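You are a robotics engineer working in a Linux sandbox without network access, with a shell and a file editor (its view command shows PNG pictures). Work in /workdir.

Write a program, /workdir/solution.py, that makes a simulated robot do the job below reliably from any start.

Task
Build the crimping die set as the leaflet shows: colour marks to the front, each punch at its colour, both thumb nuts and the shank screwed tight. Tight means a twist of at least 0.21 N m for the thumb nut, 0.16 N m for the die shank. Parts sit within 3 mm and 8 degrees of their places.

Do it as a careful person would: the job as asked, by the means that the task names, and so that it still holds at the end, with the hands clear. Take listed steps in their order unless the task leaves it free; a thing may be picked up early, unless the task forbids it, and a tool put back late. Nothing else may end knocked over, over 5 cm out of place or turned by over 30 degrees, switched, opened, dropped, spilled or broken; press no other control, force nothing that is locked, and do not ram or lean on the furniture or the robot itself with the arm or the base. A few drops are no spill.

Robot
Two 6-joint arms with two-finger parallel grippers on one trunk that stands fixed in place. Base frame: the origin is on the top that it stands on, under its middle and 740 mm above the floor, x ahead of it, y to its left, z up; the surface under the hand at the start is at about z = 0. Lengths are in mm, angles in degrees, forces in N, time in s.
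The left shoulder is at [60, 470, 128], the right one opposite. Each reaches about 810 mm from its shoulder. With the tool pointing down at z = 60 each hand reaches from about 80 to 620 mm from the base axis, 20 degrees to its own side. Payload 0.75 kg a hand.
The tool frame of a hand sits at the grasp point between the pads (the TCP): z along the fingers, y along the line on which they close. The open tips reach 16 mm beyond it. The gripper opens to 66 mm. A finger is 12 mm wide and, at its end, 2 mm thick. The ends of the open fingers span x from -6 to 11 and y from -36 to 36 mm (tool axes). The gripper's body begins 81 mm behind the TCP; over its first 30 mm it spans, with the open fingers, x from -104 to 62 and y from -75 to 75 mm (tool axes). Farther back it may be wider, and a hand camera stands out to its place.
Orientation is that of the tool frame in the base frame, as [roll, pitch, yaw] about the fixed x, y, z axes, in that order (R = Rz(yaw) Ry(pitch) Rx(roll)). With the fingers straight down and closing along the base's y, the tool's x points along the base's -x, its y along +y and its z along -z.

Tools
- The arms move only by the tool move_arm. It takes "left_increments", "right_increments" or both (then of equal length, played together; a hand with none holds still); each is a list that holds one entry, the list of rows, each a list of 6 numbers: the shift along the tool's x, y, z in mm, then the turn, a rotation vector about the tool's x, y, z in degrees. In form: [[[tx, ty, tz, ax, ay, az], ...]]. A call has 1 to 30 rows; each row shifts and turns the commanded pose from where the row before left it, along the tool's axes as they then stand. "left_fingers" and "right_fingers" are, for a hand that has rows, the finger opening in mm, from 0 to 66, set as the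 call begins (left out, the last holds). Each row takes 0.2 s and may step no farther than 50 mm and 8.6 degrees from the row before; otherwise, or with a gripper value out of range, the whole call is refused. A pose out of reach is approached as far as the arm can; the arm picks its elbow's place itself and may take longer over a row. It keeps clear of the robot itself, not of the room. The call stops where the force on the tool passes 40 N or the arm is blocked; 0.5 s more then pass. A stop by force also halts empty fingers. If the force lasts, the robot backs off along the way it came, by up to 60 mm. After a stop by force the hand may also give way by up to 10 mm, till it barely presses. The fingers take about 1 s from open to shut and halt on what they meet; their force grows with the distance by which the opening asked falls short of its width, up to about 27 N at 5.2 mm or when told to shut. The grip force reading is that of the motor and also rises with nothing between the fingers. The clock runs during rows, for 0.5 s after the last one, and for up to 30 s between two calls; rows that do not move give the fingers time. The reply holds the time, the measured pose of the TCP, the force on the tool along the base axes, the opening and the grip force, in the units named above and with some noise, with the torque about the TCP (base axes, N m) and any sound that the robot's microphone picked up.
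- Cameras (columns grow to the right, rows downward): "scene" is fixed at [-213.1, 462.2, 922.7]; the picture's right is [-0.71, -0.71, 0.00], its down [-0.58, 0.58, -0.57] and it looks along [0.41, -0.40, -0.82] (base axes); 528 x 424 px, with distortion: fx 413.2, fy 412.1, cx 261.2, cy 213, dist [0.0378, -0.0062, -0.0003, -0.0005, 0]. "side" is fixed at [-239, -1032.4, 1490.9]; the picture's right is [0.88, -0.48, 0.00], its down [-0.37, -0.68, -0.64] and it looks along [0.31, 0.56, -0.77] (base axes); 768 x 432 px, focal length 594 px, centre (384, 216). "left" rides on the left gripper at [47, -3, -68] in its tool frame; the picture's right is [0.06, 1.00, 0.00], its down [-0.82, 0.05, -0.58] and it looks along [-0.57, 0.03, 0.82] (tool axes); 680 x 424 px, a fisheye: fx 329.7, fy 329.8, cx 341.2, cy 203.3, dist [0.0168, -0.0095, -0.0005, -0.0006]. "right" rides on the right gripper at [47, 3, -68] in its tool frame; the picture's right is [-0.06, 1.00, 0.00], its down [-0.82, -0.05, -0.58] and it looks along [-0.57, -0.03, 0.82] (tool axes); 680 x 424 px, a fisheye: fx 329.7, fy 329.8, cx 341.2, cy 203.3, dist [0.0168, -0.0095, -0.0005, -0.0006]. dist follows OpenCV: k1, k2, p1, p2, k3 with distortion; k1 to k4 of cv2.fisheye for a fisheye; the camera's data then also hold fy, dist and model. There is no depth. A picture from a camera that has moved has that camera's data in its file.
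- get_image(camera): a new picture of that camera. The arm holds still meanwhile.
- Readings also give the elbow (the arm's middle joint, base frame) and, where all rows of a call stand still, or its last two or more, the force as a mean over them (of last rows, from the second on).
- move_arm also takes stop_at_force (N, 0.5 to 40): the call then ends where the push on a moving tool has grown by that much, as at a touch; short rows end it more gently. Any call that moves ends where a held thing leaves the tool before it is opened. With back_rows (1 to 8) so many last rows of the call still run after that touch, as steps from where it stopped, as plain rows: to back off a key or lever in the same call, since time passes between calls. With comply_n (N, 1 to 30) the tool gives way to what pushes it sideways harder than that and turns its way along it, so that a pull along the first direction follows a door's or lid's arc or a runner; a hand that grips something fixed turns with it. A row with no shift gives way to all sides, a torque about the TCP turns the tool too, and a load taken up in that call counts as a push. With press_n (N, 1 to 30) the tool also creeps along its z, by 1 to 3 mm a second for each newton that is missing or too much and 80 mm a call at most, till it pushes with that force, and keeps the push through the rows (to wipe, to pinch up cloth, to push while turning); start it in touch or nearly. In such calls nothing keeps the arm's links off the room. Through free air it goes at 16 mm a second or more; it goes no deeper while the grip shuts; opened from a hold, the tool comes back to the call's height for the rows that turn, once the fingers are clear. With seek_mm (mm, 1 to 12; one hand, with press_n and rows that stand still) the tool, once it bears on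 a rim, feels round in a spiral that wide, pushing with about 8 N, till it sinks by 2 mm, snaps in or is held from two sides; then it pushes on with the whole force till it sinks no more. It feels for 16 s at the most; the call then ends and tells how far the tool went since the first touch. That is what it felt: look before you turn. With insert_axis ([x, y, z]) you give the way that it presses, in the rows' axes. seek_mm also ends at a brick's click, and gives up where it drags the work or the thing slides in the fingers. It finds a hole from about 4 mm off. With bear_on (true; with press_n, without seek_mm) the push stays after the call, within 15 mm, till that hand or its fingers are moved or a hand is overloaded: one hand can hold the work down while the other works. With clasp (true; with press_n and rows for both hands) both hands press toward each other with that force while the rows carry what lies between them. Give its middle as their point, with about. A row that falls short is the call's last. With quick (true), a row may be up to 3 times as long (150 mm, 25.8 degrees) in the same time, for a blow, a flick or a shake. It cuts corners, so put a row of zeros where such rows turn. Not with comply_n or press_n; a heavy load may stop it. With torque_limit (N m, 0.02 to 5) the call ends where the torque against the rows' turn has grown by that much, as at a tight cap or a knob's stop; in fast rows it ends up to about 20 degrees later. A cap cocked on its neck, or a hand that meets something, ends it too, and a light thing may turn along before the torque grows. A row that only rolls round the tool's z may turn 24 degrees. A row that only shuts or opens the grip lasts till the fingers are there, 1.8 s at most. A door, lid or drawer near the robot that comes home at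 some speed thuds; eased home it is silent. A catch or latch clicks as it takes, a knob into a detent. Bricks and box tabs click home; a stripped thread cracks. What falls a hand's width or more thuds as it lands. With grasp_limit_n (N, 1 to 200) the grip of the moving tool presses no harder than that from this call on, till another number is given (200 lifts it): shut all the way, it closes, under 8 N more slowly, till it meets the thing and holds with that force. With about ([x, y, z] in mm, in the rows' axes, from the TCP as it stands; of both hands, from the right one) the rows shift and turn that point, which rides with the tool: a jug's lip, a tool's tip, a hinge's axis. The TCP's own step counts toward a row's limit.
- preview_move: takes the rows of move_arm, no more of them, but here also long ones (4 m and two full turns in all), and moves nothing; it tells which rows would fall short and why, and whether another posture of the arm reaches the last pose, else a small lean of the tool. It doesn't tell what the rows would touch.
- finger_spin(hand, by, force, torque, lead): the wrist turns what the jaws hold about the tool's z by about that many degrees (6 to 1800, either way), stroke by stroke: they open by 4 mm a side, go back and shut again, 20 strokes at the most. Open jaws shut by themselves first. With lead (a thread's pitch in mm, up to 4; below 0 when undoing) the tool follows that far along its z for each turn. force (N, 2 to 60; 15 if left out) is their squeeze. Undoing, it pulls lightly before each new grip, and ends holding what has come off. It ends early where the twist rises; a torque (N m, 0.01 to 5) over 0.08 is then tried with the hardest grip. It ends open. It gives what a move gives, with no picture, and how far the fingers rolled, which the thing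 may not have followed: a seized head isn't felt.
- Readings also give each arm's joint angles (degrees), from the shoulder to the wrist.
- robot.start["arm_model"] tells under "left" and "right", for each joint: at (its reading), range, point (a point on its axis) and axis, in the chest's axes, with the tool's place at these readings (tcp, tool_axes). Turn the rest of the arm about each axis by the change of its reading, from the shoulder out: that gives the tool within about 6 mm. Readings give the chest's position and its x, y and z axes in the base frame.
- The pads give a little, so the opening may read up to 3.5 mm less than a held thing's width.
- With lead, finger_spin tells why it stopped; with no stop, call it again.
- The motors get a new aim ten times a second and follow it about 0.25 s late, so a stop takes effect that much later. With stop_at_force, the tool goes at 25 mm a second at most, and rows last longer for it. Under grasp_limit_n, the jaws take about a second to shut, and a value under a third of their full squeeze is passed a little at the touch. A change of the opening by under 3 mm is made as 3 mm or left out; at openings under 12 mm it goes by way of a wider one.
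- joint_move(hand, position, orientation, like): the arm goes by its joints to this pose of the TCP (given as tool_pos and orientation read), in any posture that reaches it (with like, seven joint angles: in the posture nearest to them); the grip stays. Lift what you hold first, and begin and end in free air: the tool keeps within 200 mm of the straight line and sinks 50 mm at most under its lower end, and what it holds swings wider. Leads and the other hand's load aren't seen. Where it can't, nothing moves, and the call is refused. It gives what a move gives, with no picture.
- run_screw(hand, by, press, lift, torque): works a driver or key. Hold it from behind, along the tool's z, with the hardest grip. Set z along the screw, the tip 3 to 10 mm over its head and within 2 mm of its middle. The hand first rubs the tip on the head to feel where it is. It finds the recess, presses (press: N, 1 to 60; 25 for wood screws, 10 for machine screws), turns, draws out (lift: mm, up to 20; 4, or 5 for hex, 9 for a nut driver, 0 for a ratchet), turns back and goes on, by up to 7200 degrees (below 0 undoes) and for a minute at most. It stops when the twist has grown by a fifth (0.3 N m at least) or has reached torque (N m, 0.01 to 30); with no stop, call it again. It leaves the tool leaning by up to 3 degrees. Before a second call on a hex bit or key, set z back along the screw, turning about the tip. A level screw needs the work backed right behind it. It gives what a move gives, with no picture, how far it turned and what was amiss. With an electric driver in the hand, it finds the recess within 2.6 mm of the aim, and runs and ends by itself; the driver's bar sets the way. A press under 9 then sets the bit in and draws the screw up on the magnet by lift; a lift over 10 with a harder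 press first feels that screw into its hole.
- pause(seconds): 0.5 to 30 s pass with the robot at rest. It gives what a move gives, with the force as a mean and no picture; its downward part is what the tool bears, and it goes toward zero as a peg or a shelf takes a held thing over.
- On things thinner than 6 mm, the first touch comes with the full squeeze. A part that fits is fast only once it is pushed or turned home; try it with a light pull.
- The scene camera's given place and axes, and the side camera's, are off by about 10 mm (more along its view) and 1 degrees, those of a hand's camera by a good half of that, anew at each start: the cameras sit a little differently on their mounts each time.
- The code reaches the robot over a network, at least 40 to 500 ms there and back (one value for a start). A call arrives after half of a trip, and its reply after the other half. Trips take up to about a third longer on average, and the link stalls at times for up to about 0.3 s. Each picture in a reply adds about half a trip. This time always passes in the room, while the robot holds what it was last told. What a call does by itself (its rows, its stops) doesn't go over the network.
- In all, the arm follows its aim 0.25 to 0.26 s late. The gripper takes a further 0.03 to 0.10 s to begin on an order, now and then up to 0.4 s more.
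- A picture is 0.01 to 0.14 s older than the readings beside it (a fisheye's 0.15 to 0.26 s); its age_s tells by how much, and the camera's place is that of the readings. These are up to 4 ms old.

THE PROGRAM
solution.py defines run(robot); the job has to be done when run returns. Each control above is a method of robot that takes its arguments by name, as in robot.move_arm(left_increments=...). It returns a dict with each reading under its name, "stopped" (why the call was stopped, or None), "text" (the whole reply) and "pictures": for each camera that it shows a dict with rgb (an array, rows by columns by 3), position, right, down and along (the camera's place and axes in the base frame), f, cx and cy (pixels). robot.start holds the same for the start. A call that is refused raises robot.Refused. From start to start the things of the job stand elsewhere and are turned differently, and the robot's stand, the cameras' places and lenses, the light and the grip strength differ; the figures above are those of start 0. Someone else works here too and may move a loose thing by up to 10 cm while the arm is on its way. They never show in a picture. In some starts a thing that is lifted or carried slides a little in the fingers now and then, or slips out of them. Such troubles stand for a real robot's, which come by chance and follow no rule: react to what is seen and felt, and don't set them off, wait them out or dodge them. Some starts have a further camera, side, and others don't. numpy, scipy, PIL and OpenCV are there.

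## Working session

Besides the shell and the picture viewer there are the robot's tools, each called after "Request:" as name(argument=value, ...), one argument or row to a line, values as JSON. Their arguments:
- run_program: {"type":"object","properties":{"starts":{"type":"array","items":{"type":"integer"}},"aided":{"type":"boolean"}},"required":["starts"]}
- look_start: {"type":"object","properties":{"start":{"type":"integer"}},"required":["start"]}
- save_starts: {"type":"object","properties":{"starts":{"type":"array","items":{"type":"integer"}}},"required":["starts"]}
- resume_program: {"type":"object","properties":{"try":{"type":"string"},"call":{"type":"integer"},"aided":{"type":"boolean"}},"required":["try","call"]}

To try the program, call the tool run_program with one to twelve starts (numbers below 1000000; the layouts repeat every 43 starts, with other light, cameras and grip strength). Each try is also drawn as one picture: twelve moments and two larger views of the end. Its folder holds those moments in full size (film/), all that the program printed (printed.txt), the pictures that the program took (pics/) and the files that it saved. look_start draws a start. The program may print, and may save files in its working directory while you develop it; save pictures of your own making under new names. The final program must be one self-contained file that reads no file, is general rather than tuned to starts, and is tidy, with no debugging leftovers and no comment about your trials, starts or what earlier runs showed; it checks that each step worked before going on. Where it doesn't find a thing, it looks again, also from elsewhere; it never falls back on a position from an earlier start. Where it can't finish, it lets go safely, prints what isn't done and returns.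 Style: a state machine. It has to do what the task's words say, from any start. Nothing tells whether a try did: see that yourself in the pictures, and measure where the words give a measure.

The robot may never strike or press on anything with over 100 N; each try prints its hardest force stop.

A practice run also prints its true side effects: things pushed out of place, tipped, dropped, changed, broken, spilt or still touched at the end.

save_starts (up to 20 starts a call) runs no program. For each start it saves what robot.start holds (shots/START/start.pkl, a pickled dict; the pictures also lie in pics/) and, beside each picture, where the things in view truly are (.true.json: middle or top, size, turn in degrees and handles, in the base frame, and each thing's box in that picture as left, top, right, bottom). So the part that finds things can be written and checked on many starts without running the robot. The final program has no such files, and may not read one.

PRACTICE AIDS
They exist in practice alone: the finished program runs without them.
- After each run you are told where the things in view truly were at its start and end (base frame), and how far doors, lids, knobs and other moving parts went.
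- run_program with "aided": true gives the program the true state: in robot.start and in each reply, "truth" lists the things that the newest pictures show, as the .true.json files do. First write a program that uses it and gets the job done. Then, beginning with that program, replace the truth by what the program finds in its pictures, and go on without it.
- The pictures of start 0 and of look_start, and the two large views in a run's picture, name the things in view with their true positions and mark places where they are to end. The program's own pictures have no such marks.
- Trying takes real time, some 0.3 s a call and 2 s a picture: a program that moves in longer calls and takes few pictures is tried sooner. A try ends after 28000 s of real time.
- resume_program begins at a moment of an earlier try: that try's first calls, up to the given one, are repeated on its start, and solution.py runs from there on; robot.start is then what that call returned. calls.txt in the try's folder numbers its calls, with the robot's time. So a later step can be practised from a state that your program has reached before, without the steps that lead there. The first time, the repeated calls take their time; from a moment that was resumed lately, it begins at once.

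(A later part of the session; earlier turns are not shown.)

```bash
cd /workdir && wc -l src/*.py && cat build.py && cat src/1_geometry.py src/4_parts.py
```

```text
   148 src/1_geometry.py
   252 src/2_shapes.py
   151 src/3_vision.py
   106 src/3b_colour.py
   115 src/4_parts.py
   118 src/4b_finder.py
   288 src/5_arm.py
   144 src/6_bench.py
   195 src/7_plan.py
   250 src/8_cell.py
    22 src/99_dev.py
   452 src/9_job.py
  2241 total
import glob,sys,re
opt=dict(a.split('=') for a in sys.argv[1:] if '=' in a)
src=''.join(open(f).read() for f in sorted(glob.glob('src/[0-9]*.py'),key=lambda f:f.replace('99','z')))
res=glob.glob('/workdir/runs/'+opt['r'].replace('/','*/s')+'.pkl')[0] if 'r' in opt else None
src+=f"RESUME, STATE, STOP_AT, STOP_AFTER = {res!r}, {opt.get('state')!r}, {opt.get('at',99)}, {opt.get('after',99)}  #D\n"
if 'final' in sys.argv: src=''.join(l for l in src.splitlines(True) if not l.rstrip().endswith('#D'))
compile(src,'s','exec')
if 'lib' not in sys.argv: open('solution.py','w').write(src)
if 'final' not in sys.argv: open('tmp/lib.py','w').write(src)
if opt.get('state')=='probe': open('solution.py','a').write(open('tmp/probe.py').read()+'Job.probe=probe\n')
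"""Builds the crimping die set with two arms, guided by the hand cameras.

Lengths are in mm and angles in degrees unless a name says otherwise. Poses are 4 x 4 matrices.
The world frame is the base frame with z = 0 on the table. The shoe's frame has x along the
shoe and its front toward -y; a part's frame has z along its holes and z = 0 at its foot.
"""
from dataclasses import dataclass, field
from functools import cache, cached_property
from itertools import product

import cv2
import numpy as np
from scipy.optimize import least_squares
from scipy.spatial import ConvexHull
from scipy.spatial.transform import Rotation
import os, pickle, time  #D
np.set_printoptions(precision=1, suppress=True, linewidth=200)  #D
NOTES = []  #D
def note(*a):  #D
    NOTES.append(' '.join(f'{x:.2f}' if isinstance(x, float) else str(x) for x in a))  #D
    if os.path.basename(os.getcwd()) != 'workdir': open('notes.txt', 'a').write(NOTES[-1] + '\n')  #D


# ---------------------------------------------------------------- poses

def rotation(vector):
    """Rotation matrix of a rotation vector in degrees."""
    x, y, z = vector = np.radians(vector)
    angle = np.sqrt(vector @ vector)
    if angle < 1e-12:
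        return np.eye(3)
    cross = np.array([[0, -z, y], [z, 0, -x], [-y, x, 0]]) / angle
    return np.eye(3) + np.sin(angle) * cross + (1 - np.cos(angle)) * cross @ cross


def pose(place=(0, 0, 0), turn=(0, 0, 0)):
    matrix = np.eye(4)
    matrix[:3, :3] = rotation(turn)
    matrix[:3, 3] = place
    return matrix


def shift(x=0.0, y=0.0, z=0.0):
    matrix = np.eye(4)
    matrix[:3, 3] = x, y, z
    return matrix


def about_x(angle):
    return pose(turn=(angle, 0, 0))


def about_y(angle):
    return pose(turn=(0, angle, 0))


def about_z(angle):
    return pose(turn=(0, 0, angle))


def inverse(matrix):
    result = np.eye(4)
    result[:3, :3] = matrix[:3, :3].T
    result[:3, 3] = -matrix[:3, :3].T @ matrix[:3, 3]
    return result


def twist(matrix):
    """Shift and rotation vector of a pose, as six numbers."""
    return np.r_[matrix[:3, 3], Rotation.from_matrix(matrix[:3, :3]).as_rotvec(degrees=True)]


def untwist(six):
    return pose(six[:3], six[3:])


def apply(matrix, points):
    return np.asarray(points, float) @ matrix[:3, :3].T + matrix[:3, 3]


def heading(matrix):
    return np.degrees(np.arctan2(matrix[1, 0], matrix[0, 0]))


def on_table(x, y, yaw=0.0):
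    return pose((x, y, 0), (0, 0, yaw))


def levelled(matrix):
    """The same pose with its z axis swung to the vertical."""
    result = matrix.copy()
    axis = np.cross(matrix[:3, 2], (0, 0, 1))
    angle = np.degrees(np.arctan2(norm(axis), matrix[2, 2]))
    result[:3, :3] = rotation(axis / (norm(axis) + 1e-12) * angle) @ matrix[:3, :3]
    return result


def apart(a, b):
    """Horizontal distance of two poses."""
    return norm(a[:2, 3] - b[:2, 3])


def norm(vector, axis=None):
    return np.linalg.norm(vector, axis=axis)


def unit(vectors):
    return vectors / (np.linalg.norm(vectors, axis=-1, keepdims=True) + 1e-12)


def pointing_down(yaw, lean=0.0):
    """Tool orientation whose camera faces the heading yaw; a positive lean points it ahead."""
    return about_z(yaw) @ about_y(180 - lean)


# ---------------------------------------------------------------- kinematics

SHOULDER = {"left": np.array([60, 470, 128.0]), "right": np.array([60, -470, 128.0])}
JOINT_SIGNS = {"left": np.array([-1, 1, 1, -1, 1, -1]), "right": np.ones(6)}
JOINT_LOW = np.array([-150, -95, 14, -120, 10, -168])
JOINT_HIGH = np.array([150, 67, 165, 120, 120, 168])
ELBOW_OFFSET, UPPER_ARM, FOREARM, HAND = 60.0, 300.0, 300.0, 199.75


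def forward(side, q):
    elbow = shift(*SHOULDER[side]) @ about_z(q[0]) @ about_y(q[1]) @ shift(ELBOW_OFFSET, 0, UPPER_ARM)
    wrist = elbow @ about_y(q[2]) @ shift(z=FOREARM)
    return wrist @ about_z(q[3]) @ about_y(q[4]) @ about_z(q[5]) @ shift(z=HAND)


def backward(side, tool):
    """Joint angles of a tool pose; a pose beyond reach gives the stretched arm."""
    x, y, z = tool[:3, 3] - HAND * tool[:3, 2] - SHOULDER[side]
    out, upper = np.hypot(x, y), np.hypot(ELBOW_OFFSET, UPPER_ARM)
    bend = np.arccos(np.clip((out ** 2 + z ** 2 - upper ** 2 - FOREARM ** 2) / (2 * upper * FOREARM), -1, 1))
    crook = np.arctan2(ELBOW_OFFSET, UPPER_ARM)
    lift = np.arctan2(out, z) - np.arctan2(FOREARM * np.sin(bend), upper + FOREARM * np.cos(bend)) - crook
    q1, q2, q3 = np.degrees([np.arctan2(y, x), lift, bend + crook])
    rest = (rotation((0, 0, q1)) @ rotation((0, q2 + q3, 0))).T @ tool[:3, :3]
    wrist = np.arctan2(rest[1, 2], rest[0, 2]), np.arccos(np.clip(rest[2, 2], -1, 1)), np.arctan2(rest[2, 1], -rest[2, 0])
    return np.r_[q1, q2, q3, np.degrees(wrist)]


def joint_room(q):
    """How far the joints are from their nearest limit."""
    return min((q - JOINT_LOW).min(), (JOINT_HIGH - q).min())


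# ---------------------------------------------------------------- the parts

@dataclass(frozen=True, eq=False)
class Rest:
    """A way in which a part lies on the table. Its frame is level, on the table under the part's middle."""
    name: str
    part: np.ndarray        # the part's pose in that frame
    shape: Shape
    patch: Shape
    yaws: tuple             # the headings that look different


@dataclass(frozen=True, eq=False)
class Kind:
    """A kind of part: how it looks, where it is pinched, and how it may be turned without a change."""
    name: str
    shape: Shape
    colour: str
    height: float
    width: float            # across the fingers
    pinch: float            # height of the finger tips over its foot
    period: int = 0         # turn about its z after which it looks the same; 0 for a round part
    patch: Shape = None     # the piece of it that has the colour, if not all
    reversible: bool = False
    slant: float = 0.0      # of its axis, when it lies on its side
    raised: float = 0.0     # how high its foot usually is when it stands
    weight: float = 0.5     # in N

    @cached_property
    def rests(self):
        turns = [("upright", np.eye(4), self.period)]
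        if self.period == 0:
            turns.append(("lying", about_y(90 + self.slant), 180 if self.reversible else 360))
        elif self.width < 30:
            turns += [("on its side", about_x(90), 360), ("on end", about_y(90), 360)]
        if not self.reversible:
            turns.append(("upside down", about_y(180), self.period))
        rests = []
        for name, turn, period in turns:
            part = turn @ shift(z=-self.height / 2)
            part = shift(z=self.raised * (name == "upright") - self.shape.moved(part).bounds[:, 0, 2].min()) @ part
            yaws = tuple(range(0, max(period, 1), 6 if self.width > 40 else 12))
            rests.append(Rest(name, part, self.shape.moved(part), (self.patch or self.shape).moved(part), yaws))
        return rests

    @property
    def table_rests(self):
        """The ways in which it can be set down: a punch, that is raised in its rack, topples off its tip."""
        return self.rests[bool(self.raised):]


ANVIL = Kind("anvil", anvil_shape(), "black and steel", 24, 20, 12, 180, weight=1.5)
GUIDE = Kind("strip guide", guide_shape(), "brass", 19, 14, 5, 180)
POST = Kind("stop post", Shape().drum(7.3, 0, 40).circle(3.3, 39).circle(3.3, 1), "orange", 40, 14, 22, reversible=True)
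SPRING = Kind("spring", Shape().drum(15.4, 1.7, 48.2).circle(7.8, 48.2).circle(7.8, 1.7).box(8, 8, 0, 50), "blue", 50, 30, 28, reversible=True)
BUSH = Kind("guide bush", Shape().drum(16.6, 0, 5.2).rod(11.6, 5.2, 27).circle(11.6, 27).circle(8.2, 27).circle(8.2, 0),
            "brass", 27, 23, 10, slant=10.5)
PUNCH_PLATE = Kind("punch plate", punch_plate_shape(), "steel", 12, 46, 1.5, 360, Shape().box(98, 23, 9, 12), weight=4.2)
PUNCH_SHAPE = Shape().drum(8.5, 34, 44).rod(4.7, 5, 34).rod(2, 0, 5, top=4.7)
PUNCHES = [Kind(colour + " punch", PUNCH_SHAPE, colour, 44, 17, 35.5, patch=Shape().rod(8.5, 34, 44), slant=-7.8, raised=4)
           for colour in ("red", "yellow", "green")]
TOP_PLATE = Kind("top plate", plate_shape(10, 8.5).rod(3.95, 10, 21).circle(3, 22), "black", 22, 46, 1.5, 180, weight=3.6)
NUT = Kind("thumb nut", nut_shape(), "steel", 16, 30, 5, patch=Shape().rod(15.6, 13, 16))
SHANK = Kind("shank", shank_shape(), "steel", 40, 26, 14)
RACK = Kind("rack", Shape().block(61, 22, 0, 30, spacing=6), "wood", 30, 44, 0, 180)


@dataclass(eq=False)
class Part:
    """A part, and where it is known to be: lying at a place, or with rest None in a hand or on the shoe."""
    kind: Kind
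    rest: Rest = None
    place: np.ndarray = None
    step: "Step" = None     # the step that put it on the shoe; its place is then in the shoe's frame
    score: float = 0.0

    @property
    def pose(self):
        return self.place if self.rest is None else self.place @ self.rest.part

    @property
    def shape(self):
        return self.kind.shape.moved(self.pose)


@dataclass(frozen=True, eq=False)
class Step:
    """A step of the leaflet: a part and its seat in the shoe's frame."""
    kind: Kind
    seat: np.ndarray
    entry: float            # height over the seat at which the part starts to engage
    snug: float             # height at which the fit gets close
    torque: float = 0.0     # that it has to be screwed to, in N m
    host: Kind = None       # the part that takes it, if not the shoe
    drop: float = 0.0       # height from which it may be let slide home


def over_pillars(kind, z, snug, torque=0.0):
    return [Step(kind, shift(x, 0, z), PILLAR_TOP - z, snug - z, torque) for x in (-PILLAR_X, PILLAR_X)]


STEPS = [
    Step(ANVIL, shift(0, 0, SHOE_TOP), 6, 6),
    *(Step(GUIDE, shift(0, y, SHOE_TOP), 12, 12) for y in (-38, 38)),
    *(Step(POST, shift(x, 0, SHOE_TOP), 12, 12) for x in (-48, 48)),
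    *over_pillars(SPRING, SHOE_TOP, PILLAR_SHOULDER),
    *over_pillars(BUSH, 72, PILLAR_SHOULDER),
    Step(PUNCH_PLATE, shift(0, 0, 77), PILLAR_TOP - 77, 22),
    *(Step(kind, shift(x, 0, 55), 34, 30, host=PUNCH_PLATE, drop=3) for kind, x in zip(PUNCHES, (-PUNCH_PITCH, 0, PUNCH_PITCH))),
    Step(TOP_PLATE, shift(0, 0, 99), PILLAR_TOP - 99, PILLAR_SHOULDER - 99),
    *over_pillars(NUT, 109, PILLAR_TOP, torque=0.21),
    Step(SHANK, shift(0, 0, 109), 12, 12, torque=0.16, host=TOP_PLATE),
]
```

```bash
cd /workdir && cat src/7_plan.py
```

```text
# ---------------------------------------------------------------- choosing arm, grasp and way

HOVER = 55.0            # over a grasp, where the part is looked at
ENTRY_HOVER = 14.0      # over the height at which a part starts to engage
RELAY_COST = 10.0
FITTING_LEANS, CARRYING_LEANS, TURNING_LEANS = (0, 10, -10, 18, 25), (0, 12, -12, 24, -24, 34, 42), (-38, -34, 52, 56)
NEXT_REST = {"lying": "upright", "on end": "upright", "on its side": "on end"}


@dataclass
class Move:
    """One pick and place. grasp is the tool's pose in the part's frame; target the part's pose at the end."""
    arm: Arm
    grasp: np.ndarray
    target: np.ndarray
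    cost: float
    rest: Rest = None       # how it will lie on the table; None if it goes to its seat


def cheapest(moves):
    return min((move for move in moves if move), key=lambda move: move.cost, default=None)


def any_move(_):
    return Move(None, None, None, 3 * RELAY_COST)


def spans(kind, grasp):
    """The part's width between the pads, and the opening with which the fingers come down around it."""
    bounds = kind.shape.moved(inverse(grasp)).bounds
    low, high = bounds[:, 0], bounds[:, 1]
    between = (low[:, 2] < TIP[2] - 1) & (high[:, 2] > 0) & (low[:, 0] < 8) & (high[:, 0] > 0)
    width = 2 * abs(bounds[between, :, 1]).max() if between.any() else kind.width
    return width, min(OPEN, width + 18)


def strain(q):
    """How awkward a posture is for careful work."""
    stretched, flat_wrist, near_limit = max(0, 45 - q[2]) / 12, max(0, 35 - q[4]) / 15, max(0, 14 - joint_room(q)) / 7
    return stretched ** 2 + flat_wrist ** 2 + near_limit ** 2 + (q[5] / 140) ** 2


class Planner:
    """Plans the next move of one part among the things on the bench."""

    def __init__(self, arms, bench, part, step, refused, ignored=()):
        self.arms, self.bench, self.part, self.kind, self.step, self.refused = arms, bench, part, part.kind, step, refused
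        self.obstacles = bench.obstacles(part, *ignored)
        self.seat = bench.shoe @ step.seat

    def best_tool(self, arm, tools, cloud, hover, least):
        """Cost and index of the best of these tool poses, each reached straight down from hover above it."""
        ranked = []
        for index, tool in enumerate(tools):
            postures = [arm.joints_for(shift(z=z) @ tool) for z in (0, hover)]
            if min(map(joint_room, postures)) > 1 and not any(abs(postures[0] - q).max() < 9 for side, q in self.refused if side == arm.side):
                ranked.append((max(map(strain, postures)), index))
        best = np.inf, None
        for cost, index in sorted(ranked):
            if cost >= best[0]:
                break
            points = apply(tools[index], cloud)
            if points[:, 2].min() < 1 or points[cloud[:, 2] < -30, 2].min() < 9:
                continue
            space = min(self.obstacles.clearance(points[cloud[:, 2] < limit] + (0, 0, z), 18) for z, limit in ((0, -3), (12, 20), (30, 20), (hover, 20)))
            if space > least and self.obstacles.clearance(points, 5) > 0.8:
                best = min(best, (cost + (max(0, 14 - space) / 4) ** 2, index))
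        return best

    def picks(self, arm, part, leans, turning):
        """Grasps by which the arm can take the part, with their costs."""
        kind, placed = self.kind, part.pose
        vertical = abs(placed[2, 2]) > 0.9
        across = placed[:3, 2 if part.rest.name == "on its side" else 1]
        facing = np.degrees(np.arctan2(-across[0], across[1]))
        for lean, yaw in product(leans, (facing, facing + 180)[:1 if vertical and not kind.period else 2]):
            tool = pointing_down(yaw, lean)
            if part.rest.name == "upright":
                tool[:3, 3] = apply(placed, (0, 0, kind.pinch)) - tool[:3, :3] @ (TIP * (not self.step.torque, 1, 1) + (0, 0, -abs(lean) / 14))
            else:
                ahead = rotation((0, 0, yaw))[:, 0] * -np.sign(lean) * turning * (kind.period > 0 or not vertical)
                middle = apply(placed, (0, 0, kind.height / 2))
                reach = np.vstack(part.shape.corners) - middle
                point = middle + ahead * max(0, (reach @ ahead).max() - (4 if kind in PUNCHES else 8)) + (0, 0, max(0, reach[:, 2].max() - 14))
                tool[:3, 3] = point - tool[:3, :3] @ (TIP - (0, 0, 4))
            grasp = inverse(placed) @ tool
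            turns = [about_z(angle) for angle in range(0, 360 if vertical and not kind.period else 1, 15)]
            cost, index = self.best_tool(arm, [placed @ turn @ grasp for turn in turns], gripper_cloud(spans(kind, grasp)[1]), HOVER, 4)
            if index is not None:
                yield cost, turns[index] @ grasp, lean

    def seating(self, arm, grasp):
        """Cost and pose of the best way to hold the part in its seat with this grasp."""
        targets = [self.seat @ about_z(angle) for angle in range(0, 360, self.kind.period or 15)]
        cloud = gripper_cloud(min(OPEN, spans(self.kind, grasp)[0] + 8))
        cost, index = self.best_tool(arm, [shift(z=self.step.drop) @ target @ grasp for target in targets], cloud, self.step.entry + ENTRY_HOVER, 2.5)
        return cost, None if index is None else targets[index]

    def direct(self, part):
        """The best move that takes the part straight to its seat. Only a punch may be turned upright on the way."""
        punch, turning = self.kind in PUNCHES, part.rest.name != "upright"
        if turning and not (punch and part.rest.name == "lying"):
            return None
        leans = TURNING_LEANS if turning else (0,) if self.step.torque else FITTING_LEANS + (33, 42) * punch
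        best = None
        for lean, arm in product(leans, self.arms):
            leaning = 0 if turning else (lean / 10) ** 2
            if best is None or leaning < best.cost:
                for cost, grasp, _ in self.picks(arm, part, [lean], turning):
                    seating, target = self.seating(arm, grasp)
                    if target is not None:
                        best = cheapest([best, Move(arm, grasp, target, 0.5 * cost + seating + leaning)])
        return best

    def spots(self, rest, arms):
        """Free places on the table for the part, those handiest for the arms first."""
        def far(spot):
            return sum((max(0, abs(norm(spot - SHOULDER[arm.side][:2]) - 360) - 50) / 50) ** 2 for arm in arms) + norm(spot - self.seat[:2, 3]) / 400

        (x0, y0, _), (x1, y1, _) = rest.shape.bounds[:, 0].min(0) - 6, rest.shape.bounds[:, 1].max(0) + 6
        footprint = np.array(list(product(np.arange(x0, x1 + 8, 8), np.arange(y0, y1 + 8, 8), [8])))
        for spot in sorted(np.array(list(product(range(40, 520, 22), range(-440, 441, 22))), float), key=far):
            places = [on_table(*spot, yaw) for yaw in range(0, 360, 30)]
            if self.obstacles.clearance(np.array([[*spot, 8]])) > 30:
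                places = [place for place in places if self.bench.is_bare(apply(place, footprint)).all()
                          and self.obstacles.clearance(apply(place, footprint)) > 16]
                if places:
                    yield places

    def via_table(self, part, rest, then):
        """The best move that sets the part down to lie in this way; then gives the move that would follow."""
        turning = rest is not part.rest
        leans = TURNING_LEANS if turning else CARRYING_LEANS if part.rest.name == "upright" else (0, 12, -12)
        picks = [(arm, *pick) for arm in self.arms for pick in self.picks(arm, part, leans, turning)]
        return self.placing(picks, rest, turning, then) if picks else None

    def placing(self, picks, rest, turning, then):
        fitters = [arm for arm in self.arms if norm(self.seat[:2, 3] - SHOULDER[arm.side][:2]) < 640]
        fitter = min(fitters or self.arms, key=lambda arm: norm(self.seat[:2, 3] - SHOULDER[arm.side][:2]))
        carrier = min(picks, key=lambda pick: pick[1])[0]
        flips = [about_z(0), about_z(180)] + [about_y(180) @ shift(z=-self.kind.height) @ about_z(a) for a in (0, 180) if self.kind.reversible]
        moves = []
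        for places, _ in zip(self.spots(rest, [carrier] if turning else [carrier, fitter]), range(40)):
            if self.kind.period:
                groups = [[place] for place in places]
            else:
                groups = [places] if rest.name != "lying" else [[place] for place in places]
            for group in groups:
                options = []
                for arm, cost, grasp, lean in picks:
                    targets = [place @ rest.part @ (flip if turning else np.eye(4)) for place in group for flip in flips[:4 if turning else 1]]
                    if not self.kind.period and not turning and abs(rest.part[2, 2]) > 0.9:
                        grasp_turn = about_z(-heading(grasp))
                        targets = [target @ grasp_turn for target in targets]
                    targets = [target for target in targets if (target @ grasp)[2, 2] < -0.5 and abs((target @ grasp)[2, 1]) < 0.1]
                    cloud = gripper_cloud(spans(self.kind, grasp)[1])
                    placing, index = self.best_tool(arm, [target @ grasp for target in targets], cloud, HOVER, 6)
                    if index is not None:
                        options.append(Move(arm, grasp, targets[index], 0.5 * (cost + placing) + (not turning) * (lean / 25) ** 2, rest))
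                move = cheapest(options)
                following = move and then(Part(self.kind, rest, group[0]))
                if following:
                    move.cost += RELAY_COST + following.cost
                    moves.append(move)
            if len(moves) >= 5:
                break
        return cheapest(moves)

    def turn_over(self, part):
        """A move that brings a part a quarter turn nearer to standing."""
        name = NEXT_REST.get(part.rest.name, "on end" if self.kind.period else "lying")
        rest = next((rest for rest in self.kind.rests if rest.name == name), None)
        return rest and self.via_table(part, rest, lambda later: (name == "upright" and self.direct(later)) or any_move(later))

    def put_down(self, arm, grasp):
        """A move that sets the held part down in any way that its grasp allows."""
        moves = (self.placing([(arm, 0, grasp, 0)], rest, rest.name != "upright", any_move) for rest in self.kind.table_rests)
        return next((move for move in moves if move), None)

    def put_aside(self, blocked):
        """A move that takes the part away from one that it blocks."""
        rest = self.part.rest if self.part.rest in self.kind.table_rests else self.kind.table_rests[0]
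        return self.via_table(self.part, rest, lambda later: apart(later.place, blocked.place) > 130 and any_move(later))

    def plan(self):
        part, direct = self.part, self.direct(self.part)
        if self.kind in PUNCHES:
            return direct or self.via_table(part, self.kind.table_rests[0], self.direct)
        if part.rest.name != "upright":
            return self.turn_over(part) or self.via_table(part, part.rest, self.turn_over)
        if direct and direct.cost < RELAY_COST + 2:
            return direct
        return cheapest([direct, self.via_table(part, part.rest, self.direct)])
```

```bash
cd /workdir && cat src/9_job.py
```

```text
# ---------------------------------------------------------------- the job

TRIES = 6                   # setbacks allowed within one step of the leaflet
THREAD_PITCH, THREAD_LENGTH = 1.25, 7.6
STROKE = 150.0              # how far the wrist turns either way when it screws
SPARE_TORQUE = 0.11         # applied beyond what counts as tight, in N m


class Job:
    """The state machine. Each state is a method that returns the next state, or raises Trouble."""

    def __init__(self, robot):
        self.cell = Cell(robot)
        self.bench = self.cell.bench
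        self.step = self.part = self.move = None
        self.seat = None            # the part's pose on the shoe that is aimed at
        self.shoe = None            # the shoe's pose as the working arm last saw it
        self.setbacks = 0
        self.refused = []           # postures that did not work
        self.tight = set()
        self.idle_torque = 0.1      # what the wrist reads while it turns freely

    @property
    def arm(self):
        return self.cell.arm

    def open_steps(self):
        done = [part.step for part in self.bench.parts if part.step]
        return [step for step in STEPS if step not in done or (step.torque and step not in self.tight)]

    def run(self, state):
        while state:
            note(f"== {state.__name__} t={self.arm.t:.0f} calls={CALLS[0]}"); snapshot(self, state)  #D
            try:
                state = state()
            except Trouble as trouble:
                print(f"{state.__name__}: {trouble}")
                note("TROUBLE", trouble); self.troubles = getattr(self, "troubles", 0) + 1  #D
                if self.troubles > STOP_AFTER: break  #D
                self.setbacks += 1
                state = None if state == self.finish else self.recover if self.setbacks <= TRIES else self.finish
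        missing = [step.kind.name for step in self.open_steps()]
        print("Not done: " + ", ".join(missing) if missing else "The die set is built.")

    def survey(self):
        cell, bench = self.cell, self.bench
        views = cell.survey()
        for arm in cell.arms:
            arm.sightings.clear()
            cell.sight_fingers(arm, views)
        closer = cell.calibrate_on_shoe(views)
        bare, seen = bare_table(views + closer)
        leaflet = find_leaflet(bare, seen)
        if leaflet is not None:
            bench.leaflet = leaflet_shape().moved(leaflet)
        bench.bare, self.shoe = bare, bench.shoe
        bench.update(views)
        pickle.dump((self.bench.shoe, {a.side: a.errors for a in cell.arms}), open("cal.pkl", "wb"))  #D
        return self.choose

    def choose(self):
        """Picks the next part and plans its move; like parts may take each other's seats."""
        steps = sorted(self.open_steps(), key=lambda step: not (self.part and self.part.step is step))
        if not steps:
            return self.finish
        if STOP_AT == len(STEPS) - len(steps): return None  #D
        self.step = steps[0]
        if self.part and self.part.step is self.step:
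            return self.return_to_thread
        if self.bench.missing:
            return self.search
        parts = [part for part in self.bench.loose if part.kind is self.step.kind]
        options = [(self.planner(part, step).plan(), part, step) for part in parts for step in steps if step.kind is part.kind]
        options = [option for option in options if option[0]]
        if not options and self.refused:
            self.refused.clear()
            return self.choose
        options = options or self.clearing(parts)
        if not options:
            raise Trouble(f"no way to move the {self.step.kind.name}")
        self.move, self.part, self.step = min(options, key=lambda option: option[0].cost)
        note("plan", self.part.kind.name, self.part.rest.name, self.part.place[:2, 3], self.move.arm.side, self.move.cost, self.move.rest and self.move.rest.name, self.move.target[:3, 3], self.move.arm.joints_for(self.move.target @ self.move.grasp))  #D
        return self.approach

    def planner(self, part, step, *ignored):
        return Planner(self.cell.arms, self.bench, part, step, self.refused, ignored)

    def clearing(self, blocked):
        """A move that takes away a neighbour of one of the blocked parts, best one that alone is in the way."""
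        options = []
        for part, other in product(blocked, self.bench.loose):
            space = other.shape.clearance(part.shape.cloud, 90)
            if space < 90 and other is not part and other.kind is not RACK:
                options.append((self.planner(part, self.step, other).plan() is None, space, other, part))
        for _, _, other, part in sorted(options, key=lambda option: option[:2]):
            if move := self.planner(other, self.step).put_aside(part):
                return [(move, other, self.step)]
        return []

    def search(self):
        """Looks for a missing part: about where it was last known to be, then over the whole table."""
        cell, bench, part = self.cell, self.bench, self.bench.missing[0]
        near = [] if part.place is None else part.place[:2, 3] + ((0, 0), (-90, 0), (0, 110), (90, 0), (0, -110))
        for x, y in [*near, *((x, side * y) for side in (-1, 1) for x, y in SURVEY_SPOTS)]:
            spot = np.array([x, y, 0.0])
            view = cell.view_of(cell.nearest_arm(spot), spot, (250, 300, 360, 420), (0, 12, -12) if self.setbacks % 2 else (-12, 0, 12))
            if view:
                bench.update([view], any_way=[part.kind])
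                if part not in bench.missing:
                    return self.choose
        raise Trouble(f"the {part.kind.name} was not found")

    def approach(self):
        """Brings the open fingers over the part, and looks twice that it lies as planned."""
        cell, part, move = self.cell, self.part, self.move
        planned, opening = part.pose, spans(part.kind, move.grasp)[1]
        cell.use(move.arm)
        cell.travel(shift(z=HOVER) @ planned @ move.grasp, OPEN)
        if not cell.sight_part(self.arm.look(), part):
            part.rest = None
            raise Trouble(f"the {part.kind.name} is not where it was")
        change = twist(inverse(planned) @ part.pose)
        if norm(change[:3]) > 9 or norm(change[3:]) > 12:
            raise Trouble(f"the {part.kind.name} lies otherwise than planned")
        over = np.vstack(part.shape.corners)[:, 2].max() - apply(part.pose @ move.grasp, TIP)[2] + 4
        self.arm.close_in(shift(z=over + 7) @ part.pose @ move.grasp, tolerance=2, opening=opening)
        if not cell.sight_part(self.arm.look(), part):
            raise Trouble(f"the {part.kind.name} is no longer seen under the fingers")
        self.arm.close_in(shift(z=over) @ part.pose @ move.grasp)
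        return self.grasp

    def refuse(self):
        """Notes that the part could not be taken like this; its place is to be found anew."""
        self.refused.append((self.arm.side, self.arm.joints))
        self.part.rest = None

    def grasp(self):
        arm, part = self.arm, self.part
        width, opening = spans(part.kind, self.move.grasp)
        left = arm.lower(part.pose @ self.move.grasp, lambda left: 6 if left > 8 else 3, force=6)
        if left > 3.5:
            self.refuse()
            raise Trouble(f"the fingers met something beside the {part.kind.name}")
        arm.set_fingers(0)
        note("  gap", arm.friction * 10, arm.gap, width, arm.grip, twist(inverse(part.pose @ self.move.grasp) @ arm.tool))  #D
        if not -4.5 < arm.gap - width < 1.5:
            arm.set_fingers(opening)
            self.refuse()
            raise Trouble(f"the fingers did not close on the {part.kind.name}")
        held = inverse(arm.tool) @ part.pose
        planned = inverse(self.move.grasp)
        planned[[0, 2], 3] = held[[0, 2], 3]
        self.cell.load, self.cell.held, arm.weight = part, planned, part.kind.weight
        part.place, part.rest = part.pose, None
        return self.lift

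    def lift(self):
        if self.part.kind in PUNCHES:
            self.arm.rise(30, step=6)
        else:
            self.arm.rise(8)
        self.arm.rise(35)
        self.cell.get_clear(0)
        self.check_load(self.arm.look())
        return self.set_down if self.move.rest else self.align

    def check_load(self, view):
        if self.arm.gap < 3 or not self.cell.sight_load(view):
            raise Trouble(f"the {self.part.kind.name} is not seen between the fingers")

    def set_down(self):
        cell, arm, part, move = self.cell, self.arm, self.part, self.move
        cell.travel(shift(z=55) @ move.target @ inverse(cell.held))
        self.check_load(arm.look())
        goal, middle = move.target @ inverse(cell.held), apply(cell.held, (0, 0, part.kind.height / 2))
        left = arm.lower(shift(z=-4) @ goal, lambda left: 7 if left > 16 else 2.5, force=4, points=middle) - 4
        if left > 6:
            self.bench.rule_out(move.target[:3, 3])
            raise Trouble(f"the {part.kind.name} met something over the table")
        self.let_go()
        place = move.target @ inverse(move.rest.part)
        if abs(place[2, 2] - 1) > 0.01:
            place = move.target @ about_y(180) @ shift(z=-part.kind.height) @ inverse(move.rest.part)
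        part.rest, part.place = move.rest, on_table(*place[:2, 3], heading(place))
        self.back_off(50)
        return self.choose

    def let_go(self, by=11):
        self.arm.weight = 0.0
        self.arm.relax()
        self.arm.set_fingers(self.arm.gap + by)
        self.cell.load = None

    def back_off(self, height):
        self.arm.rise(16, step=8)
        self.arm.rise(height - 16)

    def seat_tool(self):
        """The tool's pose that would put the held part in its seat."""
        return self.shoe @ self.seat @ inverse(self.cell.held)

    def feet(self):
        """Points of the held part that have to be right for it to go in, in the tool frame."""
        reach = 0.75 * self.part.kind.shape.bounds[:, 1, 0].max() * bool(self.part.kind.period)
        return apply(self.cell.held, [(-reach, 0, 0), (reach, 0, 0)])

    def sight_seat(self):
        """Takes a picture, and measures in it both the held part and its seat."""
        cell, view = self.cell, self.arm.look()
        self.check_load(view)
        self.shoe = cell.sight_assembly(view, self.shoe)
        if self.shoe is None:
            raise Trouble("the shoe is not where it was")
        for host in (part for part in self.bench.parts if part.kind is self.step.host):
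            fit = cell.sight_seated(view, self.shoe, host, (0.7, 0.7, 0.7, 0.4, 0.4, 0.5))
            if fit.support > 0.5:
                self.shoe = self.shoe @ fit.pose @ inverse(host.place)

    def peek_at_seat(self, over):
        """A plate hides the shoe from the hand's camera: the seat is measured from either side of it."""
        cell, shoes = self.cell, []
        obstacles, cloud = self.bench.obstacles(), cell.cloud()
        for side in (1, -1):
            back, across = unit(over[:3, 0] * (1, 1, 0)), side * over[:3, 1] * (1, 1, 0)
            tools = [shift(*a * back + b * across) @ over for a, b in ((55, 65), (25, 65), (55, 45), (0, 60), (90, 45))]
            tool = next((tool for tool in tools if self.arm.room(tool) > 1 and free_space(obstacles, cloud, tool) > 10), None)
            if tool is not None:
                cell.travel(tool)
                self.sight_seat()
                shoes.append(self.shoe)
        if not shoes:
            raise Trouble("there is no room to look past the plate")
        self.shoe = shoes[0] @ untwist(twist(inverse(shoes[0]) @ shoes[-1]) / 2)

    def align(self):
        """Brings the held part over its seat, looking from ever nearer."""
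        cell, arm, step = self.cell, self.arm, self.step
        self.shoe = self.bench.shoe
        self.seat = step.seat @ about_z(heading(inverse(self.shoe @ step.seat) @ self.move.target))
        heights = np.linspace(max(PILLAR_TOP + 8 - step.seat[2, 3], step.entry + 32), step.entry + ENTRY_HOVER, 6)
        height = next((z for z in heights if arm.room(shift(z=z) @ self.seat_tool()) > 1), heights[-1])
        hidden = step.kind in (PUNCH_PLATE, TOP_PLATE)
        sight = (lambda: self.check_load(arm.look())) if hidden else self.sight_seat
        if hidden:
            self.peek_at_seat(shift(z=min(height, step.entry + 22)) @ self.seat_tool())
        cell.travel(shift(z=height) @ self.seat_tool())
        sight()
        arm.close_in(shift(z=max(step.entry + 5, step.snug + 11)) @ self.seat_tool(), self.feet(), tolerance=1.5)
        if step.snug + 13 < step.entry:
            arm.lower(shift(z=step.snug + 11) @ self.seat_tool(), lambda left: 7, points=self.feet())
        sight()
        arm.close_in(shift(z=step.snug + 2) @ self.seat_tool(), self.feet(), tolerance=0.5)
        return self.insert

    def height_left(self):
        return self.arm.miss(self.seat_tool(), self.feet())[1]

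    def insert(self):
        """Lowers the part into its seat, or onto its thread; where it sticks, the hand feels for the way in."""
        arm, step = self.arm, self.step
        allowed = THREAD_LENGTH + 3.5 if step.torque else step.drop + 3
        arm.lower(shift(z=-3) @ self.seat_tool(), lambda left: FINE_STEP if left > step.snug else 3 if left < 11 or step.torque else 7,
                  force=4 if step.torque else 7, points=self.feet(), guided=step.snug - 3)
        self.check_load(arm.look())
        note("  left", self.height_left())  #D
        if self.height_left() > allowed:
            arm.seek()
            self.check_load(arm.look())
            note("  seek", *arm.miss(self.seat_tool(), self.feet()))  #D
        if self.height_left() > allowed:
            raise Trouble(f"the {step.kind.name} sticks {self.height_left():.0f} mm over its seat")
        return self.start_thread if step.torque else self.release

    def start_thread(self):
        """Gives the part its first turn while it is still pressed onto the stud."""
        arm, part = self.arm, self.part
        arm.roll(min(STROKE, arm.joints[5] + 120), down=0.5, torque_limit=0.2)
        self.let_go(14)
        part.step, part.place = self.step, shift(z=THREAD_LENGTH) @ self.seat
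        return self.run_down

    def around_thread(self):
        """The tool's pose in which the fingers lie around the part on its thread, rolled as they are."""
        tool = levelled(self.arm.tool @ about_x(180)) @ about_x(180)
        height = max(self.part.place[2, 3], self.step.seat[2, 3] + 3) + self.part.kind.pinch + TIP[2]
        tool[:3, 3] = apply(self.shoe, np.r_[self.step.seat[:2, 3], height])
        return tool

    def return_to_thread(self):
        """Brings the open hand back to a part that is on its thread but not tight yet."""
        cell, arm = self.cell, self.arm
        if self.setbacks > 1:
            cell.find_shoe_again()
        cell.use(self.move.arm)
        self.shoe = self.bench.shoe
        cell.travel(shift(z=30) @ self.shoe @ self.seat @ self.move.grasp, self.part.kind.width + 16)
        if not self.sight_thread():
            self.part.step, self.part.place = None, arm.tool
            raise Trouble(f"the {self.part.kind.name} is not on its thread")
        arm.close_in(shift(z=20) @ self.around_thread())
        arm.lower(self.around_thread(), lambda left: 4, force=5)
        return self.run_down

    def sight_thread(self):
        """Measures how far the part on the thread still is from its seat; tells whether it is seen there."""
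        cell, part, view = self.cell, self.part, self.arm.look()
        shoe = cell.sight_assembly(view, self.shoe, without=part)
        if shoe is None:
            return False
        fit = cell.sight_seated(view, shoe, part, (0.7, 0.7, 3, 1, 1, 1))
        self.shoe, part.place = shoe, shift(z=np.clip(fit.pose[2, 3] - self.seat[2, 3], 0, THREAD_LENGTH)) @ self.seat
        return fit.support > 0.35

    def regrip(self, angle):
        """Turns the open hand to this angle, centres it on the part and shuts it."""
        arm, kind = self.arm, self.part.kind
        arm.roll(angle)
        goal = self.around_thread()
        for _ in range(4):
            aside, over = arm.miss(goal, (0, 0, 8))
            if aside < 1 and abs(over) < 1.8:
                break
            arm.nudge(goal)
        arm.set_fingers(0)
        note("  regrip", *arm.miss(goal, (0, 0, 8)), arm.gap, arm.force)  #D
        if abs(arm.gap - kind.width) > 2.5:
            self.let_go(14)
            raise Trouble(f"the fingers did not close on the {kind.name}")

    def run_down(self):
        """Screws the part down, stroke by stroke, until it starts to resist."""
        arm, part = self.arm, self.part
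        for _ in range(12):
            arm.roll(0)
            if not self.sight_thread():
                raise Trouble(f"the {part.kind.name} is not seen on its thread")
            self.regrip(-STROKE)
            lead = THREAD_PITCH * STROKE / 180
            free = arm.roll(STROKE, down=lead + 1, torque_limit=0.15)
            note("  stroke", free, arm.joints[5], arm.torque[2], arm.gap, arm.force)  #D
            resisting = not free or arm.torque[2] > self.idle_torque + 0.1
            if not resisting:
                self.idle_torque = 0.7 * self.idle_torque + 0.3 * arm.torque[2]
            self.let_go(14)
            if resisting:
                return self.tighten
            part.place = shift(z=-lead) @ part.place
        raise Trouble(f"the {part.kind.name} does not come to its seat")

    def twist_up(self):
        """Turns on in small steps, never back, until the twist is safely over what is asked or the fingers slip."""
        arm, gap, twists = self.arm, self.arm.gap, [0.0]
        while max(twists) - 0.15 < twists[-1] < self.step.torque + SPARE_TORQUE and arm.gap > gap - 1.2 and len(twists) < 22:
            arm.roll(arm.aim[5] + 3.5)
            twists.append(arm.torque[2] - self.idle_torque)
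        note("  tighten", self.idle_torque, np.array(twists) * 10, gap, arm.gap, arm.force)  #D
        arm.set_fingers(arm.gap + 14)
        arm.relax()
        return max(twists)

    def tighten(self):
        step = self.step
        for angle in (0, 11, -17, 28):
            self.arm.roll(angle)
            if not self.sight_thread():
                raise Trouble(f"the {step.kind.name} is not seen on its thread")
            self.regrip(angle)
            reached = self.twist_up()
            if reached < 0.08:
                return self.run_down
            if self.part.place[2, 3] > self.seat[2, 3] + 3.5:
                raise Trouble(f"the {step.kind.name} jams before its seat")
            if reached > step.torque + 0.75 * SPARE_TORQUE:
                self.tight.add(step)
                self.part.place = self.seat
                self.back_off(45)
                return self.verify
        raise Trouble(f"the fingers slip on the {step.kind.name}")

    def release(self):
        part = self.part
        self.let_go()
        part.step, part.place = self.step, self.seat
        self.back_off(45)
        return self.verify

    def verify(self):
        """Checks that the part sits in its seat: from where the hand is, then from elsewhere."""
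        cell, part, found = self.cell, self.part, Fit(self.seat)
        target = apply(self.shoe @ self.seat, (0, 0, part.kind.height / 2))
        for leans in (None, (15, 25), (-12, 0)):
            view = cell.view_of(self.arm, target, (170, 210, 260), leans) if leans else self.arm.look()
            shoe = view and cell.sight_assembly(view, self.bench.shoe, without=part)
            if shoe is not None:
                fit = cell.sight_seated(view, shoe, part, (1.5, 1.5, 3, 3, 3, 3))
                off = twist(inverse(self.seat) @ fit.pose)
                if fit.support > 0.45 and norm(off[:2]) < 3 and off[2] < 4 and norm(off[3:]) < 7:
                    self.setbacks, self.refused, self.shoe = 0, [], shoe
                    return self.choose
                found = max(found, cell.sight_proud(view, shoe, part), key=lambda fit: fit.support)
        self.tight.discard(self.step)
        part.step, part.place = None, self.bench.shoe @ found.pose
        if found.support > 0.55:
            part.rest = part.kind.rests[0]
            part.place = part.place @ inverse(part.rest.part)
        raise Trouble(f"the {part.kind.name} does not sit in its seat")

    def recover(self):
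        """Gets the hand clear after a setback, and works out what is in it."""
        cell, arm, part = self.cell, self.arm, self.part
        if self.bench.bare is None:
            return self.survey
        arm.set_fingers(arm.opening)
        lost = cell.load and arm.gap < 3
        if lost:
            part.place, cell.load, arm.weight = arm.tool @ cell.held, None, 0.0
            note("LOST", part.kind.name, part.place[:3, 3], apply(inverse(self.bench.shoe), part.place[:3, 3]))  #D
        cell.get_clear()
        if lost and not self.move.rest and apart(part.place, self.bench.shoe @ self.step.seat) < 15:
            part.step, part.place, self.shoe = self.step, self.seat, self.bench.shoe
            return self.return_to_thread if self.step.torque else self.verify
        if not cell.load:
            return self.choose
        if self.shoe is None:
            cell.find_shoe_again()
        elif self.move.rest or (self.setbacks % 3 == 0 and part.kind not in PUNCHES):
            return self.put_down
        return self.align

    def put_down(self):
        """Plans to set the held part on the table, so that it can be taken anew."""
        self.move = self.planner(self.part, self.step).put_down(self.arm, inverse(self.cell.held))
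        if not self.move:
            raise Trouble(f"no place to put the {self.part.kind.name} down")
        return self.set_down

    def finish(self):
        """Sets down whatever is still in the hand, and takes the hands clear."""
        if self.cell.load:
            try:
                self.cell.get_clear()
                self.put_down()()
            except Trouble:
                self.arm.lower(shift(z=-400) @ self.arm.tool, lambda left: 6, force=4)
                self.let_go()
        self.cell.get_clear()
        self.cell.park()


def run(robot):
    job = Job(robot)
    job.run(job.survey)
```

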